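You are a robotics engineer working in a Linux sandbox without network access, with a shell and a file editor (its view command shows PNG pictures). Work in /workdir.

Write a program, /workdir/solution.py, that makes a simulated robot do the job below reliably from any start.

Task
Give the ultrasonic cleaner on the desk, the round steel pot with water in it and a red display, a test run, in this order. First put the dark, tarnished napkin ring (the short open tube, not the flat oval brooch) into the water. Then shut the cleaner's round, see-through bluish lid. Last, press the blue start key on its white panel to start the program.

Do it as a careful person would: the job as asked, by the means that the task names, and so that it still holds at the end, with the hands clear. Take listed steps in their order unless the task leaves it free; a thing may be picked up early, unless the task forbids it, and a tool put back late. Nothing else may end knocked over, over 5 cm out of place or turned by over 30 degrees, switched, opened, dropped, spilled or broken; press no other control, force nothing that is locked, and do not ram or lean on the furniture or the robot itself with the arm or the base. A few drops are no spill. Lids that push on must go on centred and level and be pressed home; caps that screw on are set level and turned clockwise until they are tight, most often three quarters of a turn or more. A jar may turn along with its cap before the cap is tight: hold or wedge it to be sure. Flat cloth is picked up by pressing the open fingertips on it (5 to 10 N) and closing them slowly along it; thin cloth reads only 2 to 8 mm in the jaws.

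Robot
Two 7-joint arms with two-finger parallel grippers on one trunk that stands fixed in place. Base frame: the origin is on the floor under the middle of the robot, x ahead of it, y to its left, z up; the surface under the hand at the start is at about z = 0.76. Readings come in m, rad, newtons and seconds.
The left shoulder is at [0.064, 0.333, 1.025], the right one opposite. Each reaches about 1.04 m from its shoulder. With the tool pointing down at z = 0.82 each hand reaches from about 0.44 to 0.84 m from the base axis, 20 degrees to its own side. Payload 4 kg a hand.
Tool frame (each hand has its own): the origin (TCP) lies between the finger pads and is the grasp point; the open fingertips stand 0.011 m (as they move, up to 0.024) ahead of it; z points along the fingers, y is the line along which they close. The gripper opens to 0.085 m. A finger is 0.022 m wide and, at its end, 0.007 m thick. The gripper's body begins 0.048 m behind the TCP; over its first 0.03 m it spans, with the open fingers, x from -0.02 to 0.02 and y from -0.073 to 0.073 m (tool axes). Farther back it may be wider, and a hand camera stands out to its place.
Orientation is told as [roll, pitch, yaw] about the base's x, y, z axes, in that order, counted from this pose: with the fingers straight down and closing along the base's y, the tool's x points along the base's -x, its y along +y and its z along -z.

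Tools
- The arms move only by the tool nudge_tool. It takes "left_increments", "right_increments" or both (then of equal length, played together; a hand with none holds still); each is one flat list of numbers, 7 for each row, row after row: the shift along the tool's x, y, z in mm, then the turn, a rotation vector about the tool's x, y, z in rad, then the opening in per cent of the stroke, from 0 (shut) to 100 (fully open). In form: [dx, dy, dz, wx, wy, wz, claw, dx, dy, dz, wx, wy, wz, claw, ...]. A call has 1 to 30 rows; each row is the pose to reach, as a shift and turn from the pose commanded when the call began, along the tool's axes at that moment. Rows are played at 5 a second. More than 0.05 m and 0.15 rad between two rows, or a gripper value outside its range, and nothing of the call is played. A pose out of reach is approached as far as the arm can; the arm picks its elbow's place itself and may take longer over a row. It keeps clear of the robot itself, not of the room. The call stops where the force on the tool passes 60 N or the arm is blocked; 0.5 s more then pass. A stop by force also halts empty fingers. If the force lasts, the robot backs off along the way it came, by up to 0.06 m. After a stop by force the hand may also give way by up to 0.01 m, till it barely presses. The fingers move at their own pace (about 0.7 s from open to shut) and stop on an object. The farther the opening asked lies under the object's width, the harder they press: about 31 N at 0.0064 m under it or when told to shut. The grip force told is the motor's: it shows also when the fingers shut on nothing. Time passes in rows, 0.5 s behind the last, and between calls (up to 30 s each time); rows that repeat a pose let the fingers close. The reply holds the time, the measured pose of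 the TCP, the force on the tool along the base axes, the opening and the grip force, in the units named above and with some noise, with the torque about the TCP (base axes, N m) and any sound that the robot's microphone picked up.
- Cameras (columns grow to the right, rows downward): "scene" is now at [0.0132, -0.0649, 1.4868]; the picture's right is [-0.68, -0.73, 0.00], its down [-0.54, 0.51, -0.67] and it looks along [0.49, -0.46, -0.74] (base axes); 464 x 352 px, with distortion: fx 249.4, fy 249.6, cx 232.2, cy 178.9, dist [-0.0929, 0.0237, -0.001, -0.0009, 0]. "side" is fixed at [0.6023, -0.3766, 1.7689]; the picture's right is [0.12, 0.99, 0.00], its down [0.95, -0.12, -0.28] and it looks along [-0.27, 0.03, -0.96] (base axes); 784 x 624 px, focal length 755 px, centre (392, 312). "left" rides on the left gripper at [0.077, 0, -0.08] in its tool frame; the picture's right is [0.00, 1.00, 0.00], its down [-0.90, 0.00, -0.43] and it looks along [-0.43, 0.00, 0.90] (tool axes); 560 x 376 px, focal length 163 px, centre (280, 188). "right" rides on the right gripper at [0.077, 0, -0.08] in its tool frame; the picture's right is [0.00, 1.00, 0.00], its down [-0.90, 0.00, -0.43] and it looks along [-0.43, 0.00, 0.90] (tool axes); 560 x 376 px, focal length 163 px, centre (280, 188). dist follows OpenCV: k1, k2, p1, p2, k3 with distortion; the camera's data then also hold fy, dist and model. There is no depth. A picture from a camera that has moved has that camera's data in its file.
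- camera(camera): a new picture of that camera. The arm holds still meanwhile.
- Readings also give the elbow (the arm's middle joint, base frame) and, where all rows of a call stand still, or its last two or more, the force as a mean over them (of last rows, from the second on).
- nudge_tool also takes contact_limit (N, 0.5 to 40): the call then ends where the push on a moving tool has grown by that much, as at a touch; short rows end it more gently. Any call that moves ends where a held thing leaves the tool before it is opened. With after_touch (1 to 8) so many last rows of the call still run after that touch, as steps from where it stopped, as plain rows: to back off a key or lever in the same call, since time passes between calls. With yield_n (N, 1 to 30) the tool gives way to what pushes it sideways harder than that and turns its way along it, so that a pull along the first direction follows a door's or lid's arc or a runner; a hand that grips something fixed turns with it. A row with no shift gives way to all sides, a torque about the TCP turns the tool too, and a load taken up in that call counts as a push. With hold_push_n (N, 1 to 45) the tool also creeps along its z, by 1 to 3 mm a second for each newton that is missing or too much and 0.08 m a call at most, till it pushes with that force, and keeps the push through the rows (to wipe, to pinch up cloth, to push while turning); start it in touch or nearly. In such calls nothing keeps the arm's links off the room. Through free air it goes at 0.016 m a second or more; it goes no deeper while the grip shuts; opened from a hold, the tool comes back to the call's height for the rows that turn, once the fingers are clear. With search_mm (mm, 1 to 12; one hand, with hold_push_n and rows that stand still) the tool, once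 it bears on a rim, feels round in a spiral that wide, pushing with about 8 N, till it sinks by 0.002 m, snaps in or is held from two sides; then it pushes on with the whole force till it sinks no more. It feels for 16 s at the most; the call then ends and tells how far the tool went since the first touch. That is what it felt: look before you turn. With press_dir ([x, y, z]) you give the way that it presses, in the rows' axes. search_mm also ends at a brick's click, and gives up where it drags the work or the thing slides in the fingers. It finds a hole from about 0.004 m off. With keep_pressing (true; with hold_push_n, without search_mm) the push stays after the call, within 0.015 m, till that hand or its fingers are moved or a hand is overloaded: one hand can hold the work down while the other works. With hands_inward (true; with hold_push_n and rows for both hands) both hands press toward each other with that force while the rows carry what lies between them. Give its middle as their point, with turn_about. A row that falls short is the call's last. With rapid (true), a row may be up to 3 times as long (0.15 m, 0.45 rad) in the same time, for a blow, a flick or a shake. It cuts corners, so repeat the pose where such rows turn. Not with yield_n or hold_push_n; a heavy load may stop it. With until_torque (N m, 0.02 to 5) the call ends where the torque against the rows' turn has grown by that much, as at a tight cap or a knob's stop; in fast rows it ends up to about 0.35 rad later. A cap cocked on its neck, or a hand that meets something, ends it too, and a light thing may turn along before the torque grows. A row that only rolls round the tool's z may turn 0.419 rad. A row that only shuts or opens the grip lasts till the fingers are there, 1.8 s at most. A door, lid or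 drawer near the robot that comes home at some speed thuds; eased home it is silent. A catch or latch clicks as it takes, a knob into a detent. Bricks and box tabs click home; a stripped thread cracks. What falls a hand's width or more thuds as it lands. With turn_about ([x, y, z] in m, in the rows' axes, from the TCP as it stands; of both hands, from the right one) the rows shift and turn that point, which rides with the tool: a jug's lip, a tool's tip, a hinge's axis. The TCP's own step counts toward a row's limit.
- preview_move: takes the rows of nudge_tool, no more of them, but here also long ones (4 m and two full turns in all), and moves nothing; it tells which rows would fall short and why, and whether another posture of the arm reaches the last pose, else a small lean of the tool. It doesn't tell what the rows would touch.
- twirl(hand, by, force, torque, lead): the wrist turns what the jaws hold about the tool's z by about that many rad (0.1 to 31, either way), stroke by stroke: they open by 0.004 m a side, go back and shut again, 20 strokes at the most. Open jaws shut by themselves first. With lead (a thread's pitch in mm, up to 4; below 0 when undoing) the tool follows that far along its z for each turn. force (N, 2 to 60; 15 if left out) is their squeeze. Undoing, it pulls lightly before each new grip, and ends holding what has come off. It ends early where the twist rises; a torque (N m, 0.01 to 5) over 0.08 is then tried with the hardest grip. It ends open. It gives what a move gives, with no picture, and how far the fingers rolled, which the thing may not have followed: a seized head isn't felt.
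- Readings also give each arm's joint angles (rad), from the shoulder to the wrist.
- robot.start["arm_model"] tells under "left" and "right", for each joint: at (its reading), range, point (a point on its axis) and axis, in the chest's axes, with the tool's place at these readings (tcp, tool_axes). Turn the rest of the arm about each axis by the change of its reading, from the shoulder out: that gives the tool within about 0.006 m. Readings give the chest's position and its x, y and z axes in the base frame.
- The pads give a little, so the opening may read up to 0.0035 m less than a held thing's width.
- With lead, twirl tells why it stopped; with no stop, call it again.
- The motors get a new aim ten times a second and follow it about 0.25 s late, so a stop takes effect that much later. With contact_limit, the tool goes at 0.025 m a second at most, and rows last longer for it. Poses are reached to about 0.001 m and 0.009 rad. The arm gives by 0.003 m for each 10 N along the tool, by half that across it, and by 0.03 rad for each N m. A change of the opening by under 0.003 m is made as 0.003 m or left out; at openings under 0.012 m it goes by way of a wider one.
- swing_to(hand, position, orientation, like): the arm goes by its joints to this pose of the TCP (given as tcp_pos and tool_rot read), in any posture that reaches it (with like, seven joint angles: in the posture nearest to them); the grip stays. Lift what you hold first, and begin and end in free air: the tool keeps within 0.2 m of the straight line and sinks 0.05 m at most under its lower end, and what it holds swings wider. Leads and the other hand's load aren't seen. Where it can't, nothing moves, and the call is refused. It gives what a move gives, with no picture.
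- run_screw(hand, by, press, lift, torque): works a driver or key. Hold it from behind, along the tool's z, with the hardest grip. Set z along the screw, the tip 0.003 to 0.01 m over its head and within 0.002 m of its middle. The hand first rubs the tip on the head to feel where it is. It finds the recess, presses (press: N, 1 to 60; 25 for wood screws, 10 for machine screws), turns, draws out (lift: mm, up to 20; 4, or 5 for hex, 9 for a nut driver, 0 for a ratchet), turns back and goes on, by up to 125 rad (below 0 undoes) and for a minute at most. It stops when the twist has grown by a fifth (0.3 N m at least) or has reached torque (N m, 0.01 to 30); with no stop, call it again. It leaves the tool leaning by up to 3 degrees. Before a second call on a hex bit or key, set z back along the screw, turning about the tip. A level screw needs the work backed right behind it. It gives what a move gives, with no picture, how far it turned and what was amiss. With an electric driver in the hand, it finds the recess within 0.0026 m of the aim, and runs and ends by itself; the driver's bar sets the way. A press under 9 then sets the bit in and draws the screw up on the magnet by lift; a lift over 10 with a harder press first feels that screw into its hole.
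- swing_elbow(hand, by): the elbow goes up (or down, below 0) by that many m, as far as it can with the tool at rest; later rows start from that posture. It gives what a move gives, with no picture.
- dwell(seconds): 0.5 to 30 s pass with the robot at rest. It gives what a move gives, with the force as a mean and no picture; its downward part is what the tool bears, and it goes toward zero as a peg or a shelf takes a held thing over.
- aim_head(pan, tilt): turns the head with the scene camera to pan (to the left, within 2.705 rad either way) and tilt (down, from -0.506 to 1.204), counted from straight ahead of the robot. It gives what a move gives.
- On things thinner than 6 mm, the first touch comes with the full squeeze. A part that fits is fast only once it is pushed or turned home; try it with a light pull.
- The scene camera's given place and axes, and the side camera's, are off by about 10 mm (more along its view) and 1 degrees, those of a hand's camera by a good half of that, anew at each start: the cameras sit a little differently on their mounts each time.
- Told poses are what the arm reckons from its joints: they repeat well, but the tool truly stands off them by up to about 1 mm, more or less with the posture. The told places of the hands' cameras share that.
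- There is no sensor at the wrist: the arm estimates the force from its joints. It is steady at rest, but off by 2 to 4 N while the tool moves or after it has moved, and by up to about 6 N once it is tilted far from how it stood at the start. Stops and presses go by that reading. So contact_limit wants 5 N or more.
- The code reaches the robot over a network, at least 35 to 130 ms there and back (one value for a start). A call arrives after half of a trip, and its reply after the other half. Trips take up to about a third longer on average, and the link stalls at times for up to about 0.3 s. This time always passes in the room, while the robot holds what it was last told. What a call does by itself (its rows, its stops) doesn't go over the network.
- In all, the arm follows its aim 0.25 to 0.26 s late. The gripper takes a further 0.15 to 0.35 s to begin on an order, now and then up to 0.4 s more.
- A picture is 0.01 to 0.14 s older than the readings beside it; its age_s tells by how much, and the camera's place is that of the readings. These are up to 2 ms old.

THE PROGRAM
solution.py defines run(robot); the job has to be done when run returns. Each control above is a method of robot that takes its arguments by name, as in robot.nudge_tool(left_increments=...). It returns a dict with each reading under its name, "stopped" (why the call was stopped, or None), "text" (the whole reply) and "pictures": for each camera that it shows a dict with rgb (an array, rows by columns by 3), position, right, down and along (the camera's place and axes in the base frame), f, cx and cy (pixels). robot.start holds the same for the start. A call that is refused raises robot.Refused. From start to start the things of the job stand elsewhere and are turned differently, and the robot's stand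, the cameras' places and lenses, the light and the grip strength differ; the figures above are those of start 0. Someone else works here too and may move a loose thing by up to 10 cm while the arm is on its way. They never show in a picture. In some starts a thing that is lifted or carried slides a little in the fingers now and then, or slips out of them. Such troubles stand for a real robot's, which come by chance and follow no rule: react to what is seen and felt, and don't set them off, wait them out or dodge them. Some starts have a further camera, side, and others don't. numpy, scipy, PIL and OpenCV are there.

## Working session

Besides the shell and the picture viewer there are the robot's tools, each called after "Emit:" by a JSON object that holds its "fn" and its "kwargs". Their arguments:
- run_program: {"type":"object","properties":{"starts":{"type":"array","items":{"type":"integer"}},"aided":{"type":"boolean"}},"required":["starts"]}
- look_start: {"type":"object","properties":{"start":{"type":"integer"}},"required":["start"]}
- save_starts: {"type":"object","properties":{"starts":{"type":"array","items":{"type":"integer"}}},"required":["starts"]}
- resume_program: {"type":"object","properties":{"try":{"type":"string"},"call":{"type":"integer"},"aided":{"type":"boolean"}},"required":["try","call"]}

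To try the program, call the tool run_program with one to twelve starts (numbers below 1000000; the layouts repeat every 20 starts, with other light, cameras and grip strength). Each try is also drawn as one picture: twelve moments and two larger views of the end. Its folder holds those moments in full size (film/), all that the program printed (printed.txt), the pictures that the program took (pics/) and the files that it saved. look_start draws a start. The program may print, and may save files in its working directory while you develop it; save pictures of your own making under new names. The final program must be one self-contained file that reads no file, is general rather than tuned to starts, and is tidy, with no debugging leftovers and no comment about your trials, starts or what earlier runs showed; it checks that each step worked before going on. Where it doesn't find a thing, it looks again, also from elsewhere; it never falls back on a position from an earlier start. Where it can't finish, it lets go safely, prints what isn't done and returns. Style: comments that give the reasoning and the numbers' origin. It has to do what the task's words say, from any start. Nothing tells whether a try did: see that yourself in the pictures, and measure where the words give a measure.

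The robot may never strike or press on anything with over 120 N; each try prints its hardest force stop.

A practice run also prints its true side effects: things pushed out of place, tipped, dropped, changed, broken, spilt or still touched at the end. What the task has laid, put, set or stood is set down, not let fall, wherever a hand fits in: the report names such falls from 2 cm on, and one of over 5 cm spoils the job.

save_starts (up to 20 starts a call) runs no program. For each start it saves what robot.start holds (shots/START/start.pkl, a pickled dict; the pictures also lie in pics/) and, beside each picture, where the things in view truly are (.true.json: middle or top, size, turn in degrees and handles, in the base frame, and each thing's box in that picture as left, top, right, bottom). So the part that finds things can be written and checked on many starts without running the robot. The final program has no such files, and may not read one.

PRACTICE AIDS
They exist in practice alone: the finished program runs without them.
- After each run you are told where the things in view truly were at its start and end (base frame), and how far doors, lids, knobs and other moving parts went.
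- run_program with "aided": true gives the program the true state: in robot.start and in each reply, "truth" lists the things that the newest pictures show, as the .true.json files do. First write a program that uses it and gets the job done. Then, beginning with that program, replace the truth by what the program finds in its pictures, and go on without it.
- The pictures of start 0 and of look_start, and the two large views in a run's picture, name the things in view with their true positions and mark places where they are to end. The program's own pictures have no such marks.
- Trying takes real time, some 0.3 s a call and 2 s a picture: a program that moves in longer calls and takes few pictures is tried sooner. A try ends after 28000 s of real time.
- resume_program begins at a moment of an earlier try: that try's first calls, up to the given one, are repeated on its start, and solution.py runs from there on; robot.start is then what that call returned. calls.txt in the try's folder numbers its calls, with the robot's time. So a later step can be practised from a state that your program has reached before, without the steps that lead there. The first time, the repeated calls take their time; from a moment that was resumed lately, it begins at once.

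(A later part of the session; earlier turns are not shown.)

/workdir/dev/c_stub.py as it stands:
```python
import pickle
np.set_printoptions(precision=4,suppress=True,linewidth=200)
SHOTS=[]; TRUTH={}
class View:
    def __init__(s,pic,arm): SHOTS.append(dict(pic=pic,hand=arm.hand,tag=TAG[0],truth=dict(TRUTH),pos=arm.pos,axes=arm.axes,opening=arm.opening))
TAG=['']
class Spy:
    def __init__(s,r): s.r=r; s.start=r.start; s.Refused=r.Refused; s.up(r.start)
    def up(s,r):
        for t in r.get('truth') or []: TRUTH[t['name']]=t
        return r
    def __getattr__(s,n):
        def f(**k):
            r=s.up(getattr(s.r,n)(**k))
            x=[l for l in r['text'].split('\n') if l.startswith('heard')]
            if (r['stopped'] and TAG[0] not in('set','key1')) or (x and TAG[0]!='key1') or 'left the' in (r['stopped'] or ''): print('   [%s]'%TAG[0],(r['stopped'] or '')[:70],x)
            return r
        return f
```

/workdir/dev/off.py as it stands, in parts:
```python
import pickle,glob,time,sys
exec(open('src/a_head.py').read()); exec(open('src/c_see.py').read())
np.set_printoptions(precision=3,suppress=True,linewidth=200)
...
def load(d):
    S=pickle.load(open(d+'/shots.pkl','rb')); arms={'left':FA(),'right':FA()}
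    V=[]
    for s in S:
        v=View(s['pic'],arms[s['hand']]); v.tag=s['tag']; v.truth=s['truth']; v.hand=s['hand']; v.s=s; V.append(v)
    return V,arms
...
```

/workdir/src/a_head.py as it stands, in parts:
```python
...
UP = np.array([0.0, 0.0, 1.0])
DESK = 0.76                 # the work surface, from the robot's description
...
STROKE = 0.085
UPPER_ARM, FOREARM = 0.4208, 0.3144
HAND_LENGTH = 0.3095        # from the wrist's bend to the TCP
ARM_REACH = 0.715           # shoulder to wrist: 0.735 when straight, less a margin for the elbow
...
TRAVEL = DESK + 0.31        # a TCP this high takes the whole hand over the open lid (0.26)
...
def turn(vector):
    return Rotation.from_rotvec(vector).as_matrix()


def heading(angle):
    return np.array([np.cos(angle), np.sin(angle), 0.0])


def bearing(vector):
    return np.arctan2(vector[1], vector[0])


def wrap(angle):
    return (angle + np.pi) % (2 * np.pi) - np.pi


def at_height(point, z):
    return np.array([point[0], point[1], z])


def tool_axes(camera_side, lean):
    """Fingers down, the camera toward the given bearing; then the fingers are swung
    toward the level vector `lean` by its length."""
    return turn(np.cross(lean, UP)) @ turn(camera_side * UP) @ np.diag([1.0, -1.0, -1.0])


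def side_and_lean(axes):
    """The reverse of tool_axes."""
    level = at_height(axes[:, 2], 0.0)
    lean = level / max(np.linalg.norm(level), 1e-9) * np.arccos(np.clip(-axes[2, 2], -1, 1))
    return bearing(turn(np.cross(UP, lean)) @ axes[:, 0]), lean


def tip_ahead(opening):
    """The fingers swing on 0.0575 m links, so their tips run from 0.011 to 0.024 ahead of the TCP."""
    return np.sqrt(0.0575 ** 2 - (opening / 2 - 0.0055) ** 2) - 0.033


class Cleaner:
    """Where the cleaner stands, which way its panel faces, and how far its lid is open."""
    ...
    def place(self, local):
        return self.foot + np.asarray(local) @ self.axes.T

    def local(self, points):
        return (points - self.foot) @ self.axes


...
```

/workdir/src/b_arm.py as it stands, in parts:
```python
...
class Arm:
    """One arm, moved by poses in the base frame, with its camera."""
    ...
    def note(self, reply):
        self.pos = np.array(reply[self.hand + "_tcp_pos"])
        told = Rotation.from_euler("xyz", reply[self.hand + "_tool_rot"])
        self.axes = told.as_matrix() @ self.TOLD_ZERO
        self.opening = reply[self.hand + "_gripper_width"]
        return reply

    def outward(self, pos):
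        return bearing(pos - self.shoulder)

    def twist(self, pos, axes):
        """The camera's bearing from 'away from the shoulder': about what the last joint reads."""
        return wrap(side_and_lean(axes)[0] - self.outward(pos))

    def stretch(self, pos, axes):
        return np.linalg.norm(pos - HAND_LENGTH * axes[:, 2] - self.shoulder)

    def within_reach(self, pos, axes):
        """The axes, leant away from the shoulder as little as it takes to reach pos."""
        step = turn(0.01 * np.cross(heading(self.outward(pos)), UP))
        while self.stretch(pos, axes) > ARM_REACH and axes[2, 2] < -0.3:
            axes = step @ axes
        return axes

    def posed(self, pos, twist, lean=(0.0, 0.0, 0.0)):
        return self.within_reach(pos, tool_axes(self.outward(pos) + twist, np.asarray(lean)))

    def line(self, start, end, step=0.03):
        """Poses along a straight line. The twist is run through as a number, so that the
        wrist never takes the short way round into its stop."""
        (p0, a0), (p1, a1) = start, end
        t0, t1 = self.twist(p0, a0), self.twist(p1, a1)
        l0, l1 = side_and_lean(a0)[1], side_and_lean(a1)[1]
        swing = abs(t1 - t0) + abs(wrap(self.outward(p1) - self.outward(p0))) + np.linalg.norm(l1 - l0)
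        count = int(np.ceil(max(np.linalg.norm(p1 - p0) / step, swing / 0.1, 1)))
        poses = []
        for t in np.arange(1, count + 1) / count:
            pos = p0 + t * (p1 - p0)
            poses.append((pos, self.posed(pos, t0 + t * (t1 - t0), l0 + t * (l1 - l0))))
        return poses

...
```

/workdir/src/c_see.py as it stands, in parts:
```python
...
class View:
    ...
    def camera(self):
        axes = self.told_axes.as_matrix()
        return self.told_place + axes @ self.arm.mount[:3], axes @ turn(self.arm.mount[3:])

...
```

View /workdir/dev/m.png

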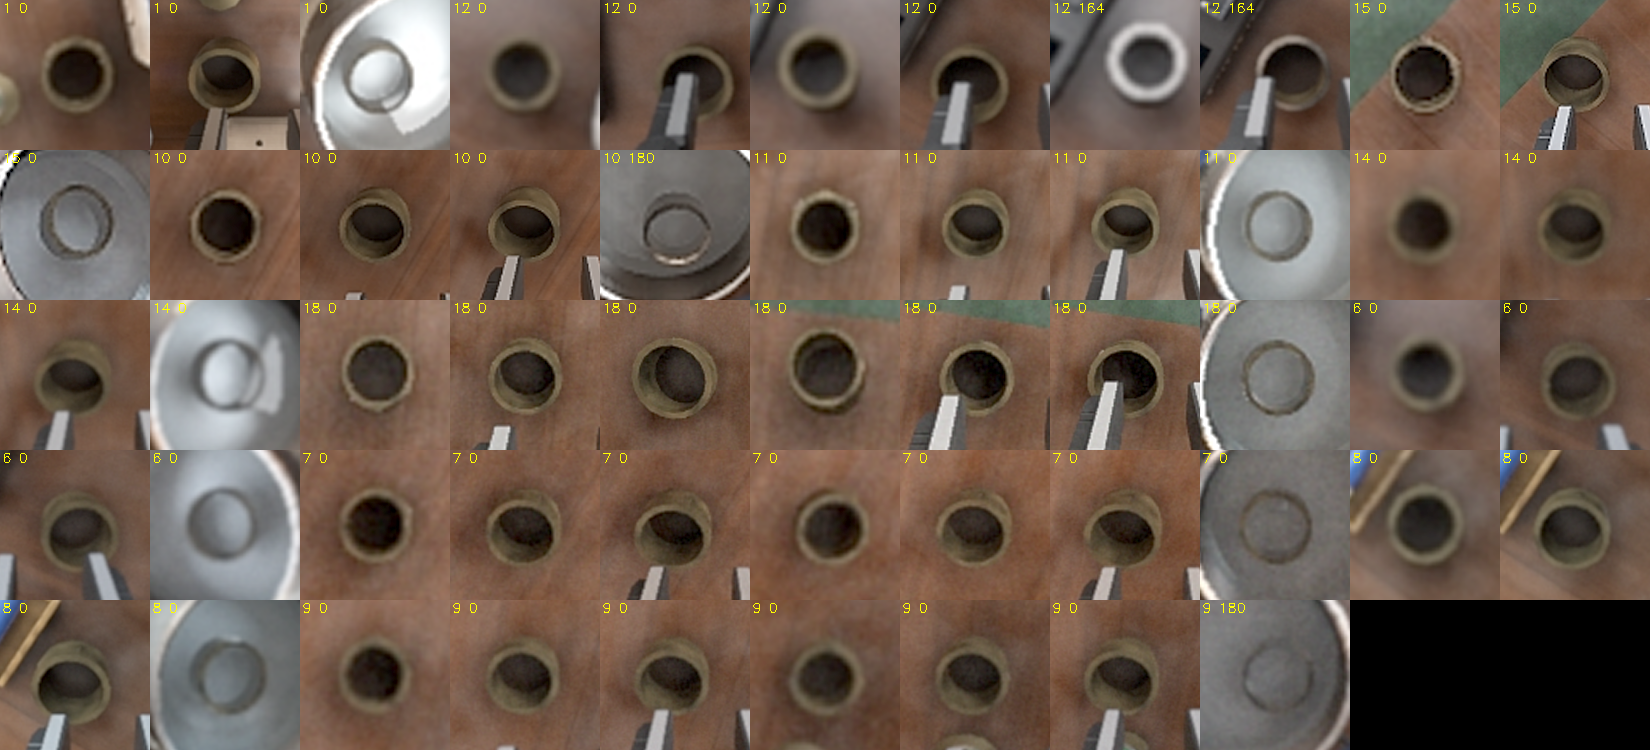

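```bash
cd /workdir && for s in 9 10 7; do echo == $s; cat runs/007_start$s/printed.txt; done; echo; cat runs/006_start12/printed.txt; ls runs/007_start10; python3 - <<'E'
import pickle
for s in (9,10):
    S=pickle.load(open('runs/007_start%d/shots.pkl'%s,'rb'))
    for i,x in enumerate(S):
        if x['tag'] not in('survey','home'): print(s,i,x['tag'],x['pos'].round(3),round(x['opening'],4),x['truth']['napkin ring']['centre'],x['truth']['napkin ring']['tilt'])
E
```

```text
== 9
right lean 0.00 w 0.0000 0.0000 held [-0.0004 -0.0187  0.0321] true [-0.0471  0.0194  0.1778] 0
LOST
right lean 0.00 w 0.0065 0.0065 held [-0.0003 -0.0191  0.0335] true [-0.0001 -0.017   0.0213] 0
   [carry] stopped in row 14 (right hand): the arm was blocked (upper arm on some []
room 0.041 0.010 lean 0.00 dz 0.0618 w 0.0065
ring [-0.019 -0.012  0.078] 180
   [knob] stopped in row 1 (right hand): the arm was blocked (upper arm on somet []
   [arc]  ['heard: thud']
right slant 0.00 w 0.0155 0.0180 lid -0.0 moved [ 0.001  -0.002  -0.0175]
key dz -0.0022
== 10
right lean 0.00 w 0.0068 0.0068 held [ 0.0001 -0.0191  0.0324] true [ 0.0005 -0.0182  0.0202] 0
   [carry] stopped in row 20 (right hand): the arm was blocked (upper arm on some []
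room 0.041 0.010 lean 0.00 dz 0.0603 w 0.0068
   [inpot] stopped in row 3 (right hand): the arm was blocked (upper arm on somet []
   [inpot] stopped in row 3 (right hand): the arm was blocked (upper arm on somet []
   [inpot] stopped (right hand): the arm was blocked (upper arm on something outs []
ring [-0.027  0.008  0.078] 180
   [survey] stopped in row 2 (right hand): the arm was blocked (upper arm on somet []
   [survey] stopped (right hand): the arm was blocked (upper arm on something outs []
   [survey] stopped in row 3 (right hand): the arm was blocked (upper arm on somet []
   [survey] stopped (right hand): the arm was blocked (upper arm on something outs []
   [arc]  ['heard: thud']
right slant 0.00 w 0.0164 0.0177 lid -0.0 moved [ 0.      0.     -6.2832]
key dz -0.0022
== 7
right lean 0.00 w 0.0067 0.0064 held [ 0.0001 -0.0188  0.0323] true [ 0.     -0.0169  0.0195] 0
   [carry] stopped in row 9 (right hand): the held thing left the tool; the comma ['heard: thud']
LOST
right lean 0.00 w 0.0077 0.0077 held [-0.0001 -0.0174  0.0334] true [ 0.     -0.0187  0.0206] 0
room 0.041 0.010 lean 0.00 dz 0.0011 w 0.0072
ring [0.007 0.014 0.078] 0
   [survey] stopped in row 14 (right hand): the arm was blocked (upper arm on some []
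   [arc]  ['heard: thud']
right slant 0.00 w 0.0176 0.0176 lid -0.0 moved [ 0.      0.     -6.2832]
key dz -0.0027

MOVED [0.797 0.088 0.76 ] [0.834, 0.128, 0.773]
left lean 0.30 w 0.0092 0.0092 held [-0.0043 -0.0183  0.0313] true [-0.0013 -0.017   0.0183] 5
   [carry] stopped in row 4 (left hand): the held thing left the tool; the commanded pose is now the measured one ['heard: thud']
LOST
   [down] stopped in row 11 (left hand): the force on the tool changed by as much as was asked; the commanded pose now l []
left lean 0.36 w 0.0000 0.0000 held [-0.0121 -0.0181  0.0502] true [-0.0628 -0.0015  0.1663] 180
LOST
right slant 0.47 w 0.0176 0.0176 lid -0.0 moved [0. 0. 0.]
   [key1] stopped in row 13 (right hand): the force on the tool changed by as much as was asked; the commanded pose now  ['heard: click']
key dz -0.0023
calls.txt
film
film.png
pics
printed.txt
shots.pkl
solution.py
9 7 ring [ 0.478 -0.23   1.069] 0.0853 [0.507, -0.224, 0.773] 0
9 8 hover [ 0.512 -0.242  0.892] 0.0285 [0.507, -0.224, 0.773] 0
9 9 hover2 [ 0.511 -0.242  0.848] 0.0285 [0.507, -0.224, 0.773] 0
9 10 held [ 0.512 -0.242  0.951] 0.0 [0.47, -0.273, 0.773] 0
9 11 ring [ 0.478 -0.231  1.07 ] 0.0853 [0.47, -0.273, 0.773] 0
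9 12 hover [ 0.472 -0.291  0.892] 0.028 [0.47, -0.273, 0.773] 0
9 13 hover2 [ 0.472 -0.291  0.847] 0.028 [0.47, -0.273, 0.773] 0
9 14 held [ 0.473 -0.291  0.95 ] 0.0065 [0.471, -0.274, 0.929] 0
9 15 carry [ 0.467 -0.411  0.956] 0.0065 [0.456, -0.397, 0.935] 1
9 16 inpot [ 0.449 -0.484  1.07 ] 0.0848 [0.472, -0.493, 0.838] 180
9 22 knob [ 0.46  -0.587  1.058] 0.0405 [0.472, -0.493, 0.838] 180
9 23 shut [ 0.439 -0.447  1.07 ] 0.0853 [0.473, -0.495, 0.838] 180
9 24 key0 [ 0.428 -0.396  0.865] 0.0 [0.473, -0.495, 0.838] 180
9 25 key1 [ 0.428 -0.394  0.864] 0.0 [0.473, -0.495, 0.838] 180
9 26 key1 [ 0.428 -0.394  0.864] 0.0 [0.473, -0.495, 0.838] 180
10 7 ring [ 0.501 -0.108  1.07 ] 0.0853 [0.528, -0.095, 0.773] 0
10 8 hover [ 0.537 -0.112  0.892] 0.0281 [0.528, -0.095, 0.773] 0
10 9 hover2 [ 0.536 -0.111  0.848] 0.0281 [0.528, -0.095, 0.773] 0
10 10 held [ 0.537 -0.112  0.95 ] 0.0068 [0.529, -0.096, 0.93] 0
10 11 carry [ 0.475 -0.412  0.952] 0.0068 [0.462, -0.4, 0.932] 1
10 12 inpot [ 0.491 -0.418  1.077] 0.0848 [0.452, -0.501, 0.838] 180
10 18 knob [ 0.461 -0.587  1.057] 0.0403 [0.452, -0.501, 0.838] 180
10 19 shut [ 0.439 -0.449  1.069] 0.0853 [0.453, -0.502, 0.838] 180
10 20 key0 [ 0.425 -0.394  0.865] 0.0 [0.453, -0.502, 0.838] 180
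10 21 key1 [ 0.424 -0.393  0.864] 0.0 [0.453, -0.502, 0.838] 180
10 22 key1 [ 0.424 -0.393  0.864] 0.0 [0.453, -0.502, 0.838] 180
```

```bash
cd /workdir && python3 - <<'E'
s=open('src/b_arm.py').read()
i=s.index('    def line(self')
head=s[:i]
head=head.replace('''    def stretch(self, pos, axes):
        return np.linalg.norm(pos - HAND_LENGTH * axes[:, 2] - self.shoulder)
''','''    def stretch(self, pos, axes):
        return np.linalg.norm(wrist_of(pos, axes) - self.shoulder)
''')
tail='''    def line(self, start, end, step=0.03, turn_step=0.1):
        """Poses along a straight line. The twist is run through as a number, so that the
        wrist never takes the short way round into its stop."""
        (p0, a0), (p1, a1) = start, end
        t0, t1 = self.twist(p0, a0), self.twist(p1, a1)
        l0, l1 = side_and_lean(a0)[1], side_and_lean(a1)[1]
        swing = abs(t1 - t0) + abs(wrap(self.outward(p1) - self.outward(p0))) + np.linalg.norm(l1 - l0)
        count = int(np.ceil(max(np.linalg.norm(p1 - p0) / step, swing / turn_step, 1)))
        poses = []
        for t in np.arange(1, count + 1) / count:
            pos = p0 + t * (p1 - p0)
            poses.append((pos, self.posed(pos, t0 + t * (t1 - t0), l0 + t * (l1 - l0))))
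        return poses

    def play(self, poses, **options):
        """Runs through the poses, 30 rows to a call, up to the first stop; gives the last reply."""
        claw = 100 * self.aimed_opening / STROKE
        for first in range(0, len(poses), 30):
            rows = []
            for pos, axes in poses[first:first + 30]:
                rows += [*(1000 * (pos - self.pos) @ self.axes),
                         *Rotation.from_matrix(self.axes.T @ axes).as_rotvec(), claw]
            increments = {self.hand + "_increments": [float(value) for value in rows]}
            reply = self.note(self.robot.nudge_tool(**increments, **options))
            if reply["stopped"]:
                break
        return reply

    def go(self, pos, axes=None, step=0.03, **options):
        end = pos, self.axes if axes is None else axes
        return self.play(self.line((self.pos, self.axes), end, step), **options)

    def grip(self, opening):
        self.aimed_opening = opening
        claw = float(100 * opening / STROKE)
        self.note(self.robot.nudge_tool(**{self.hand + "_increments": [0.0] * 6 + [claw]}))

    def upright(self, pos, axes):
        """The joint angles for this pose with the elbow straight over the line from shoulder to wrist."""
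        wrist = wrist_of(pos, axes) - self.shoulder
        span = min(np.linalg.norm(wrist), UPPER_ARM + FOREARM)
        bend = np.arccos(np.clip((span ** 2 - UPPER_ARM ** 2 - FOREARM ** 2) / (2 * UPPER_ARM * FOREARM), -1, 1))
        tilt = (np.arctan2(np.hypot(*wrist[:2]), wrist[2])
                - np.arctan2(FOREARM * np.sin(bend), UPPER_ARM + FOREARM * np.cos(bend)))
        forearm = turn(bearing(wrist) * UP) @ turn([0.0, tilt + bend, 0.0])
        roll, nod, spin = Rotation.from_matrix(forearm.T @ axes @ turn(np.pi * UP)).as_euler("ZYZ")
        return np.array([-self.sign * bearing(wrist), tilt, 0.0, bend, self.sign * roll, nod, self.sign * spin])

    def swing(self, pos, axes):
        """A move by the joints, into the elbow-up posture."""
        told = Rotation.from_matrix(axes @ self.TOLD_ZERO).as_euler("xyz")
        try:
            return self.note(self.robot.swing_to(hand=self.hand, position=pos.tolist(), orientation=told.tolist(),
                                                 like=self.upright(pos, axes).tolist()))
        except self.robot.Refused:
            return self.go(pos, axes)

    def cross(self, pos, axes, hop=0.25):
        """Through free air; tells whether it got there. Over a long run of rows the elbow would
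        wander out toward the wall, so it goes by the joints, in hops that keep near the line."""
        for pose in self.line((self.pos, self.axes), (pos, axes), hop, 8 * hop):
            if self.swing(*pose)["stopped"]:
                return False
        return np.linalg.norm(self.pos - pos) < 0.01

    def rise(self, z=TRAVEL):
        if self.pos[2] < z - 0.005:
            self.go(at_height(self.pos, z))

    def travel(self, pos, axes):
        """Up, then across over everything on the desk."""
        self.rise()
        return self.cross(pos, axes)

    def over(self, pos, axes):
        """To travel height straight above this pose."""
        above = at_height(pos, max(TRAVEL, pos[2]))
        return self.travel(above, self.within_reach(above, axes))

    def perch(self, way=0.0, twist=0.0, lean=0.3):
        """High before its own shoulder, out of the other arm's way, with the upper arm upright."""
        pos = at_height(self.shoulder + (0.3 + HAND_LENGTH * np.sin(lean)) * heading(way), DESK + 0.39)
        return self.travel(pos, tool_axes(way + twist, lean * heading(way)))

    def aimed(self, target, offset, twist):
        """The pose at travel height, this far off the target or as far as the arm reaches, that
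        shows the target in the middle of the rows that the fingers leave free."""
        pos = at_height(target + offset, TRAVEL)
        while True:
            camera_side = self.outward(pos) + twist
            sight = target - 0.05 * heading(camera_side) - pos
            axes = tool_axes(camera_side, np.arctan2(np.hypot(*sight[:2]), -sight[2]) * heading(bearing(sight)))
            if self.stretch(pos, axes) < ARM_REACH:
                return pos, axes
            pos = pos - 0.01 * heading(self.outward(pos))

    def look(self):
        return View(self.robot.camera(camera=self.hand)["pictures"][self.hand], self)
'''
open('src/b_arm.py','w').write(head+tail)
s=open('src/a_head.py').read()
s=s.replace('''def tip_ahead(opening):''','''def wrist_of(pos, axes):
    return pos - HAND_LENGTH * axes[:, 2]


def tip_ahead(opening):''')
open('src/a_head.py','w').write(s)
E
cat > dev/e6.py <<'E'

def true_cleaner():
    t=TRUTH['ultrasonic bath']; return Cleaner(*t['top'][:2],np.radians(t['yaw']-90),np.radians(TRUTH['ultrasonic cleaner lid']['now']))
def look_at(arm,other,cl,target,offset=np.zeros(3),twist=0.0):
    for share in np.linspace(1,0,11):
        pos,axes=arm.aimed(target,share*offset,twist); wrist=wrist_of(pos,axes)
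        near=min(np.linalg.norm((a-b)[:2]) for a in (pos,wrist) for b in (other.pos,wrist_of(other.pos,other.axes)))
        if np.linalg.norm((wrist-arm.shoulder)[:2])>0.25 and cl.local(wrist)[0]>-0.07 and near>0.27: break
    ok=arm.travel(pos,axes)
    if not ok: print('   not there',TAG[0],pos,arm.pos)
    return arm.look()
def survey(arm,other,cl):
    TAG[0]='survey'
    t=cl.place([0.06,-0.03,0.06])
    for k,tw in enumerate((-1.4,-0.5,0.4,1.4,0.7,-0.7)): look_at(arm,other,cl,t,0.22*heading(arm.outward(t)+k*np.pi/3),tw)
def park(arm,cl):
    arm.perch(max((0.0,0.7*arm.sign),key=lambda w:heading(w)@cl.front))
def run(robot):
    robot=Spy(robot)
    try: job(robot)
    except Unfinished as e: print('UNF',e)
    finally: pickle.dump(SHOTS,open('shots.pkl','wb'))
def job(robot):
    arms=[Arm(robot,h) for h in('left','right')]
    TAG[0]='home'
    for a in sorted(arms,key=lambda a:a.sign*a.pos[1]): a.perch()
    for a in arms: a.look()
    cl=true_cleaner()
    L,R=arms
    for a,o in ((L,R),(R,L),(R,L)):
        if np.linalg.norm((cl.foot-a.shoulder)[:2])>0.85: continue
        park(o,cl); survey(a,o,cl); print('t',robot.dwell(seconds=0.5)['time_s'])
E
cat src/a_head.py src/b_arm.py src/d_plan.py dev/c_stub.py dev/e6.py > solution.py
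```

```text
(no output)
```

Emit:
{"fn": "run_program", "kwargs": {"starts": [9,12,8,7,6], "aided": true}}

```text
start 9: the program ran to its end; ended at 102 s after 42 calls; force stops 0; side effects: none; picture: runs/009_start9/film.png
truly, at the start (base frame, m): napkin ring middle [0.507, -0.224, 0.773], turned 78.0 degrees; ultrasonic bath top [0.46, -0.474, 0.825], turned 180.0 degrees; ultrasonic cleaner lid middle [0.46, -0.559, 0.954], turned to 105.0 degrees (shut 0.0, open 105.0); ultrasonic cleaner start key middle [0.428, -0.396, 0.823], slid to -0.0 (shut 0.0, open 0.003); silver cleaner cap middle [0.315, -0.394, 0.881], turned 180.0 degrees; ultrasonic cleaner middle [0.46, -0.458, 0.823], turned 180.0 degrees; ultrasonic cleaner plug middle [0.46, -0.662, 0.827], turned -180.0 degrees; silver cleaner bottle middle [0.315, -0.394, 0.823], turned 180.0 degrees; ultrasonic cleaner cord middle [0.454, -0.599, 0.769]; brooch middle [0.4, -0.274, 0.767], turned 90.0 degrees; cell charger plug middle [0.72, -0.662, 0.827], turned -180.0 degrees; cell charger middle [0.72, -0.489, 0.774], turned 180.0 degrees; rechargeable cell middle [0.693, -0.314, 0.77], turned 180.0 degrees; cell charger cord middle [0.726, -0.612, 0.769]
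truly, at the end (base frame, m): napkin ring middle [0.507, -0.224, 0.773], turned 78.0 degrees; ultrasonic bath top [0.46, -0.474, 0.825], turned 180.0 degrees; ultrasonic cleaner lid middle [0.46, -0.559, 0.954], turned to 105.0 degrees (shut 0.0, open 105.0); ultrasonic cleaner start key middle [0.428, -0.396, 0.823], slid to -0.0 (shut 0.0, open 0.003); silver cleaner cap middle [0.315, -0.394, 0.881], turned 180.0 degrees; ultrasonic cleaner middle [0.46, -0.458, 0.823], turned 180.0 degrees; silver cleaner bottle middle [0.315, -0.394, 0.823], turned 180.0 degrees; ultrasonic cleaner plug middle [0.46, -0.662, 0.827], turned -180.0 degrees; ultrasonic cleaner cord middle [0.454, -0.599, 0.769]; brooch middle [0.4, -0.274, 0.767], turned 90.0 degrees; rechargeable cell middle [0.693, -0.314, 0.77], turned 180.0 degrees; cell charger middle [0.72, -0.489, 0.774], turned 180.0 degrees; cell charger plug middle [0.72, -0.662, 0.827], turned -180.0 degrees; cell tray middle [0.72, -0.314, 0.764], turned -180.0 degrees; rechargeable cell middle [0.751, -0.314, 0.77], turned 180.0 degrees; cell charger cord middle [0.726, -0.612, 0.769]
truly, parts that move: ultrasonic cleaner lid turns from 0 (shut) to 105 (open) degrees: 105 at the start, 105 to 105 on the way, 105 at the end; ultrasonic cleaner start key slides from 0 (shut) to 3 (open) mm: -0 at the start, -0 to -0 on the way, -0 at the end; telephone key erase slides from 0 (shut) to 3 (open) mm: -0 at the start, -0 to -0 on the way, -0 at the end; telephone key nine slides from 0 (shut) to 3 (open) mm: -0 at the start, -0 to -0 on the way, -0 at the end; telephone key six slides from 0 (shut) to 3 (open) mm: -0 at the start, -0 to -0 on the way, -0 at the end
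   [survey] stopped (right hand): the arm was blocked (upper arm on something outs []
   not there survey [ 0.5685 -0.4293  1.07  ] [ 0.6202 -0.4454  1.2022]
   not there survey [ 0.5553 -0.2594  1.07  ] [ 0.558  -0.2687  1.0756]
t 58.5
   [survey] stopped (right hand): the arm was blocked (upper arm on something outs []
   not there survey [ 0.5685 -0.4293  1.07  ] [ 0.5269 -0.5282  1.1967]
   not there survey [ 0.5553 -0.2594  1.07  ] [ 0.5527 -0.2811  1.0804]
t 102.1

start 12: the program ran to its end; ended at 104 s after 53 calls; force stops 0; side effects: none; picture: runs/009_start12/film.png
truly, at the start (base frame, m): napkin ring middle [0.797, 0.088, 0.773], turned 13.0 degrees; ultrasonic bath top [0.731, -0.01, 0.825], turned -135.0 degrees; ultrasonic cleaner lid middle [0.791, -0.07, 0.954], turned to 105.0 degrees (shut 0.0, open 105.0); ultrasonic cleaner start key middle [0.653, 0.023, 0.823], slid to -0.0 (shut 0.0, open 0.003); silver cleaner cap middle [0.572, -0.056, 0.881], turned -135.0 degrees; brooch middle [0.547, 0.089, 0.767], turned 135.0 degrees; silver cleaner bottle middle [0.572, -0.056, 0.823], turned -135.0 degrees
truly, at the end (base frame, m): napkin ring middle [0.797, 0.088, 0.773], turned 13.0 degrees; ultrasonic bath top [0.731, -0.01, 0.825], turned -135.0 degrees; ultrasonic cleaner lid middle [0.791, -0.07, 0.954], turned to 105.0 degrees (shut 0.0, open 105.0); ultrasonic cleaner start key middle [0.653, 0.023, 0.823], slid to -0.0 (shut 0.0, open 0.003); silver cleaner cap middle [0.572, -0.056, 0.881], turned -135.0 degrees; silver cleaner bottle middle [0.572, -0.056, 0.823], turned -135.0 degrees; ultrasonic cleaner middle [0.719, 0.002, 0.823], turned -135.0 degrees; ultrasonic cleaner plug middle [0.864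, -0.143, 0.827], turned -135.0 degrees; ultrasonic cleaner cord middle [0.815, -0.102, 0.769]; brooch middle [0.547, 0.089, 0.767], turned 135.0 degrees
truly, parts that move: ultrasonic cleaner lid turns from 0 (shut) to 105 (open) degrees: 105 at the start, 105 to 105 on the way, 105 at the end; ultrasonic cleaner start key slides from 0 (shut) to 3 (open) mm: -0 at the start, -0 to -0 on the way, -0 at the end; telephone key erase slides from 0 (shut) to 3 (open) mm: -0 at the start, -0 to -0 on the way, -0 at the end; telephone key nine slides from 0 (shut) to 3 (open) mm: -0 at the start, -0 to -0 on the way, -0 at the end; telephone key zero slides from 0 (shut) to 3 (open) mm: -0 at the start, -0 to -0 on the way, -0 at the end; telephone key eight slides from 0 (shut) to 3 (open) mm: -0 at the start, -0 to -0 on the way, -0 at the end; telephone key six slides from 0 (shut) to 3 (open) mm: -0 at the start, -0 to -0 on the way, -0 at the end; telephone key three slides from 0 (shut) to 3 (open) mm: -0 at the start, -0 to -0 on the way, -0 at the end
t 47.0
t 80.3
t 104.3

start 8: the program ran to its end; ended at 104 s after 53 calls; force stops 0; side effects: none; picture: runs/009_start8/film.png
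truly, at the start (base frame, m): napkin ring middle [0.743, 0.23, 0.773], turned -58.0 degrees; ultrasonic bath top [0.731, -0.01, 0.825], turned -135.0 degrees; ultrasonic cleaner lid middle [0.791, -0.07, 0.954], turned to 105.0 degrees (shut 0.0, open 105.0); ultrasonic cleaner start key middle [0.653, 0.023, 0.823], slid to -0.0 (shut 0.0, open 0.003); silver cleaner cap middle [0.572, -0.056, 0.881], turned -135.0 degrees; brooch middle [0.547, 0.089, 0.767], turned 135.0 degrees; silver cleaner bottle middle [0.572, -0.056, 0.823], turned -135.0 degrees; ultrasonic cleaner middle [0.719, 0.002, 0.823], turned -135.0 degrees
truly, at the end (base frame, m): napkin ring middle [0.743, 0.23, 0.773], turned -58.0 degrees; ultrasonic bath top [0.731, -0.01, 0.825], turned -135.0 degrees; ultrasonic cleaner lid middle [0.791, -0.07, 0.954], turned to 105.0 degrees (shut 0.0, open 105.0); ultrasonic cleaner start key middle [0.653, 0.023, 0.823], slid to -0.0 (shut 0.0, open 0.003); silver cleaner cap middle [0.572, -0.056, 0.881], turned -135.0 degrees; silver cleaner bottle middle [0.572, -0.056, 0.823], turned -135.0 degrees; ultrasonic cleaner middle [0.719, 0.002, 0.823], turned -135.0 degrees; ultrasonic cleaner plug middle [0.864, -0.143, 0.827], turned -135.0 degrees; ultrasonic cleaner cord middle [0.815, -0.102, 0.769]; brooch middle [0.547, 0.089, 0.767], turned 135.0 degrees
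truly, parts that move: ultrasonic cleaner lid turns from 0 (shut) to 105 (open) degrees: 105 at the start, 105 to 105 on the way, 105 at the end; ultrasonic cleaner start key slides from 0 (shut) to 3 (open) mm: -0 at the start, -0 to -0 on the way, -0 at the end; telephone key erase slides from 0 (shut) to 3 (open) mm: -0 at the start, -0 to -0 on the way, -0 at the end; telephone key nine slides from 0 (shut) to 3 (open) mm: -0 at the start, -0 to -0 on the way, -0 at the end; telephone key six slides from 0 (shut) to 3 (open) mm: -0 at the start, -0 to -0 on the way, -0 at the end; telephone key zero slides from 0 (shut) to 3 (open) mm: -0 at the start, -0 to -0 on the way, -0 at the end; telephone key three slides from 0 (shut) to 3 (open) mm: -0 at the start, -0 to -0 on the way, -0 at the end
t 46.8
t 79.8
t 104.1

start 7: the program ran to its end; ended at 105 s after 42 calls; force stops 0; side effects: none; picture: runs/009_start7/film.png
truly, at the start (base frame, m): napkin ring middle [0.469, -0.108, 0.773], turned -35.0 degrees; ultrasonic bath top [0.46, -0.474, 0.825], turned 180.0 degrees; ultrasonic cleaner lid middle [0.46, -0.559, 0.954], turned to 105.0 degrees (shut 0.0, open 105.0); ultrasonic cleaner start key middle [0.428, -0.396, 0.823], slid to -0.0 (shut 0.0, open 0.003); silver cleaner cap middle [0.315, -0.394, 0.881], turned 180.0 degrees; silver cleaner bottle middle [0.315, -0.394, 0.823], turned 180.0 degrees; ultrasonic cleaner middle [0.46, -0.458, 0.823], turned 180.0 degrees; brooch middle [0.4, -0.274, 0.767], turned 90.0 degrees
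truly, at the end (base frame, m): napkin ring middle [0.469, -0.108, 0.773], turned -35.0 degrees; ultrasonic bath top [0.46, -0.474, 0.825], turned 180.0 degrees; ultrasonic cleaner lid middle [0.46, -0.559, 0.954], turned to 105.0 degrees (shut 0.0, open 105.0); ultrasonic cleaner start key middle [0.428, -0.396, 0.823], slid to -0.0 (shut 0.0, open 0.003); silver cleaner cap middle [0.315, -0.394, 0.881], turned 180.0 degrees; ultrasonic cleaner middle [0.46, -0.458, 0.823], turned 180.0 degrees; silver cleaner bottle middle [0.315, -0.394, 0.823], turned 180.0 degrees; ultrasonic cleaner plug middle [0.46, -0.662, 0.827], turned -180.0 degrees; ultrasonic cleaner cord middle [0.454, -0.599, 0.769]; brooch middle [0.4, -0.274, 0.767], turned 90.0 degrees; rechargeable cell middle [0.693, -0.314, 0.77], turned 180.0 degrees; cell charger middle [0.72, -0.489, 0.774], turned 180.0 degrees; cell charger plug middle [0.72, -0.662, 0.827], turned -180.0 degrees; cell tray middle [0.72, -0.314, 0.764], turned -180.0 degrees; rechargeable cell middle [0.751, -0.314, 0.77], turned 180.0 degrees; cell charger cord middle [0.726, -0.612, 0.769]
truly, parts that move: ultrasonic cleaner lid turns from 0 (shut) to 105 (open) degrees: 105 at the start, 105 to 105 on the way, 105 at the end; ultrasonic cleaner start key slides from 0 (shut) to 3 (open) mm: -0 at the start, -0 to -0 on the way, -0 at the end; telephone key erase slides from 0 (shut) to 3 (open) mm: -0 at the start, -0 to -0 on the way, -0 at the end; telephone key nine slides from 0 (shut) to 3 (open) mm: -0 at the start, -0 to -0 on the way, -0 at the end; telephone key six slides from 0 (shut) to 3 (open) mm: -0 at the start, -0 to -0 on the way, -0 at the end
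   [survey] stopped (right hand): the arm was blocked (upper arm on something outs []
   not there survey [ 0.5685 -0.4293  1.07  ] [ 0.6217 -0.4489  1.2008]
   not there survey [ 0.5553 -0.2594  1.07  ] [ 0.5584 -0.2686  1.0758]
t 59.6
   [survey] stopped (right hand): the arm was blocked (upper arm on something outs []
   not there survey [ 0.5685 -0.4293  1.07  ] [ 0.5368 -0.4864  1.2093]
   not there survey [ 0.5553 -0.2594  1.07  ] [ 0.5531 -0.2767  1.0811]
t 104.5

start 6: the program ran to its end; ended at 107 s after 53 calls; force stops 0; side effects: none; picture: runs/009_start6/film.png
truly, at the start (base frame, m): napkin ring middle [0.784, 0.087, 0.773], turned 28.0 degrees; ultrasonic bath top [0.696, -0.045, 0.825], turned -135.0 degrees; ultrasonic cleaner lid middle [0.756, -0.105, 0.954], turned to 105.0 degrees (shut 0.0, open 105.0); ultrasonic cleaner start key middle [0.618, -0.013, 0.823], slid to -0.0 (shut 0.0, open 0.003); silver cleaner cap middle [0.537, -0.091, 0.881], turned -135.0 degrees; silver cleaner bottle middle [0.537, -0.091, 0.823], turned -135.0 degrees; brooch middle [0.512, 0.054, 0.767], turned 135.0 degrees; ultrasonic cleaner middle [0.684, -0.034, 0.823], turned -135.0 degrees
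truly, at the end (base frame, m): napkin ring middle [0.784, 0.087, 0.773], turned 28.0 degrees; ultrasonic bath top [0.696, -0.045, 0.825], turned -135.0 degrees; ultrasonic cleaner lid middle [0.756, -0.105, 0.954], turned to 105.0 degrees (shut 0.0, open 105.0); ultrasonic cleaner start key middle [0.618, -0.013, 0.823], slid to -0.0 (shut 0.0, open 0.003); silver cleaner cap middle [0.537, -0.091, 0.881], turned -135.0 degrees; ultrasonic cleaner middle [0.684, -0.034, 0.823], turned -135.0 degrees; silver cleaner bottle middle [0.537, -0.091, 0.823], turned -135.0 degrees; ultrasonic cleaner plug middle [0.829, -0.178, 0.827], turned -135.0 degrees; ultrasonic cleaner cord middle [0.78, -0.138, 0.769]; brooch middle [0.512, 0.054, 0.767], turned 135.0 degrees; rechargeable cell middle [0.747, 0.232, 0.77], turned -135.0 degrees; cell charger middle [0.89, 0.128, 0.774], turned -135.0 degrees; cell charger plug middle [1.013, 0.006, 0.827], turned -135.0 degrees
truly, parts that move: ultrasonic cleaner lid turns from 0 (shut) to 105 (open) degrees: 105 at the start, 105 to 105 on the way, 105 at the end; ultrasonic cleaner start key slides from 0 (shut) to 3 (open) mm: -0 at the start, -0 to -0 on the way, -0 at the end; telephone key erase slides from 0 (shut) to 3 (open) mm: -0 at the start, -0 to -0 on the way, -0 at the end; telephone key nine slides from 0 (shut) to 3 (open) mm: -0 at the start, -0 to -0 on the way, -0 at the end; telephone key six slides from 0 (shut) to 3 (open) mm: -0 at the start, -0 to -0 on the way, -0 at the end; telephone key three slides from 0 (shut) to 3 (open) mm: -0 at the start, -0 to -0 on the way, -0 at the end; telephone key zero slides from 0 (shut) to 3 (open) mm: -0 at the start, -0 to -0 on the way, -0 at the end; telephone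 key eight slides from 0 (shut) to 3 (open) mm: -0 at the start, -0 to -0 on the way, -0 at the end
t 48.4
t 82.2
t 107.1
```

```bash
cd /workdir && cut -c1-330 runs/009_start9/calls.txt | head -26; python3 - <<'E'
import pickle,numpy as np
exec(open('src/a_head.py').read()); exec(open('src/b_arm.py').read())
np.set_printoptions(precision=3,suppress=True,linewidth=200)
st=pickle.load(open('shots/9/start.pkl','rb'))
class R: start=st
a=Arm(R,'right')
print(st['arm_model']['right'])
cl=Cleaner(0.46,-0.474,np.pi/2); t=cl.place([0.06,-0.03,0.06])
for k,tw in enumerate((-1.4,-0.5,0.4,1.4,0.7,-0.7)):
    p,ax=a.aimed(t,0.22*heading(a.outward(t)+k*np.pi/3),tw); print(p,a.upright(p,ax))
S=pickle.load(open('runs/009_start9/shots.pkl','rb'))
for s in S[1:8]: print(s['pos'],a.upright(s['pos'],s['axes']))
E
```

```text
1 4.4 s swing_to
2 8.4 s swing_to
3 12.4 s swing_to
4 17.1 s swing_to
5 17.1 s camera
6 17.2 s camera
7 19.0 s swing_to
8 20.7 s swing_to
9 23.2 s swing_to
10 30.4 s swing_to
11 30.4 s camera
12 36.8 s swing_to
13 42.1 s nudge_tool
14 42.2 s camera
15 45.0 s swing_to
16 45.1 s camera
17 47.1 s swing_to
18 50.1 s swing_to
19 50.2 s camera
20 52.4 s swing_to
21 52.4 s camera
22 57.4 s swing_to
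23 57.5 s camera
24 58.5 s dwell
25 59.9 s swing_to
26 70.3 s swing_to
{'at': [0.24173, 0.3557, 0.93689, 1.37759, -0.28484, 1.54671, -2.47121], 'range': [[-3.05433, 3.05433], [-2.19911, 2.19911], [-3.05433, 3.05433], [0.03491, 2.53073], [-3.05433, 3.05433], [-2.04204, 2.04204], [-3.05433, 3.05433]], 'point': [[0.06, -0.33, -0.1284], [0.0613, -0.3352, 0.0], [0.1339, -0.3239, 0.1972], [0.2088, -0.3015, 0.3926], [0.3759, -0.4262, 0.3862], [0.4589, -0.4919, 0.3838], [0.4593, -0.4918, 0.2164]], 'axis': [[0.0, 0.0, 1.0], [-0.2394, 0.9709, 0.0], [-0.3381, -0.0834, -0.9374], [0.5915, 0.7559, -0.2805], [-0.7833, 0.6213, 0.0223], [0.6214, 0.7835, 0.0005], [-0.0017, 0.0007, 1.0]], 'slides': [False, False, False, False, False, False, False], 'tcp': [0.4596, -0.4919, 0.0743], 'tool_axes': [[-1.0, 0.0002, -0.0017], [0.0002, 1.0, -0.0007], [0.0017, -0.0007, -1.0]]}
[ 0.569 -0.429  1.07 ] [-0.284  0.834  0.     0.58  -0.175  2.076 -1.367]
[ 0.555 -0.259  1.07 ] [ 0.331  0.907  0.     0.542  0.385  2.198 -0.542]
[ 0.419 -0.206  1.07 ] [ 0.8    0.438  0.     1.506  0.591  1.709 -0.141]
[ 0.274 -0.372  1.07 ] [ 0.96  -0.665  0.     2.403  0.727  1.321  0.089]
[ 0.346 -0.58   1.07 ] [-1.135  0.385  0.     1.507 -0.52   1.655  1.18 ]
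[ 0.501 -0.587  1.07 ] [-0.779  0.953  0.     0.513 -0.536  2.21  -0.655]
[ 0.451 -0.33   1.151] [-0.002 -0.033  0.     1.601 -0.002  1.276 -0.002]
[ 0.62  -0.445  1.202] [-0.497  0.062  0.     1.987 -1.716  0.571 -0.759]
[ 0.558 -0.269  1.076] [ 0.315  0.819  0.     0.662  0.364  2.081 -0.664]
[ 0.418 -0.206  1.07 ] [ 0.803  0.437  0.     1.51   0.594  1.707 -0.143]
[ 0.404 -0.397  1.07 ] [ 0.028 -0.09   0.     1.934  0.29   1.056  1.064]
[ 0.432 -0.481  1.07 ] [-0.534  0.265  0.     1.491 -0.194  1.459  0.877]
[ 0.497 -0.435  1.07 ] [-0.354  0.493  0.     1.167 -0.175  1.697 -0.582]
```

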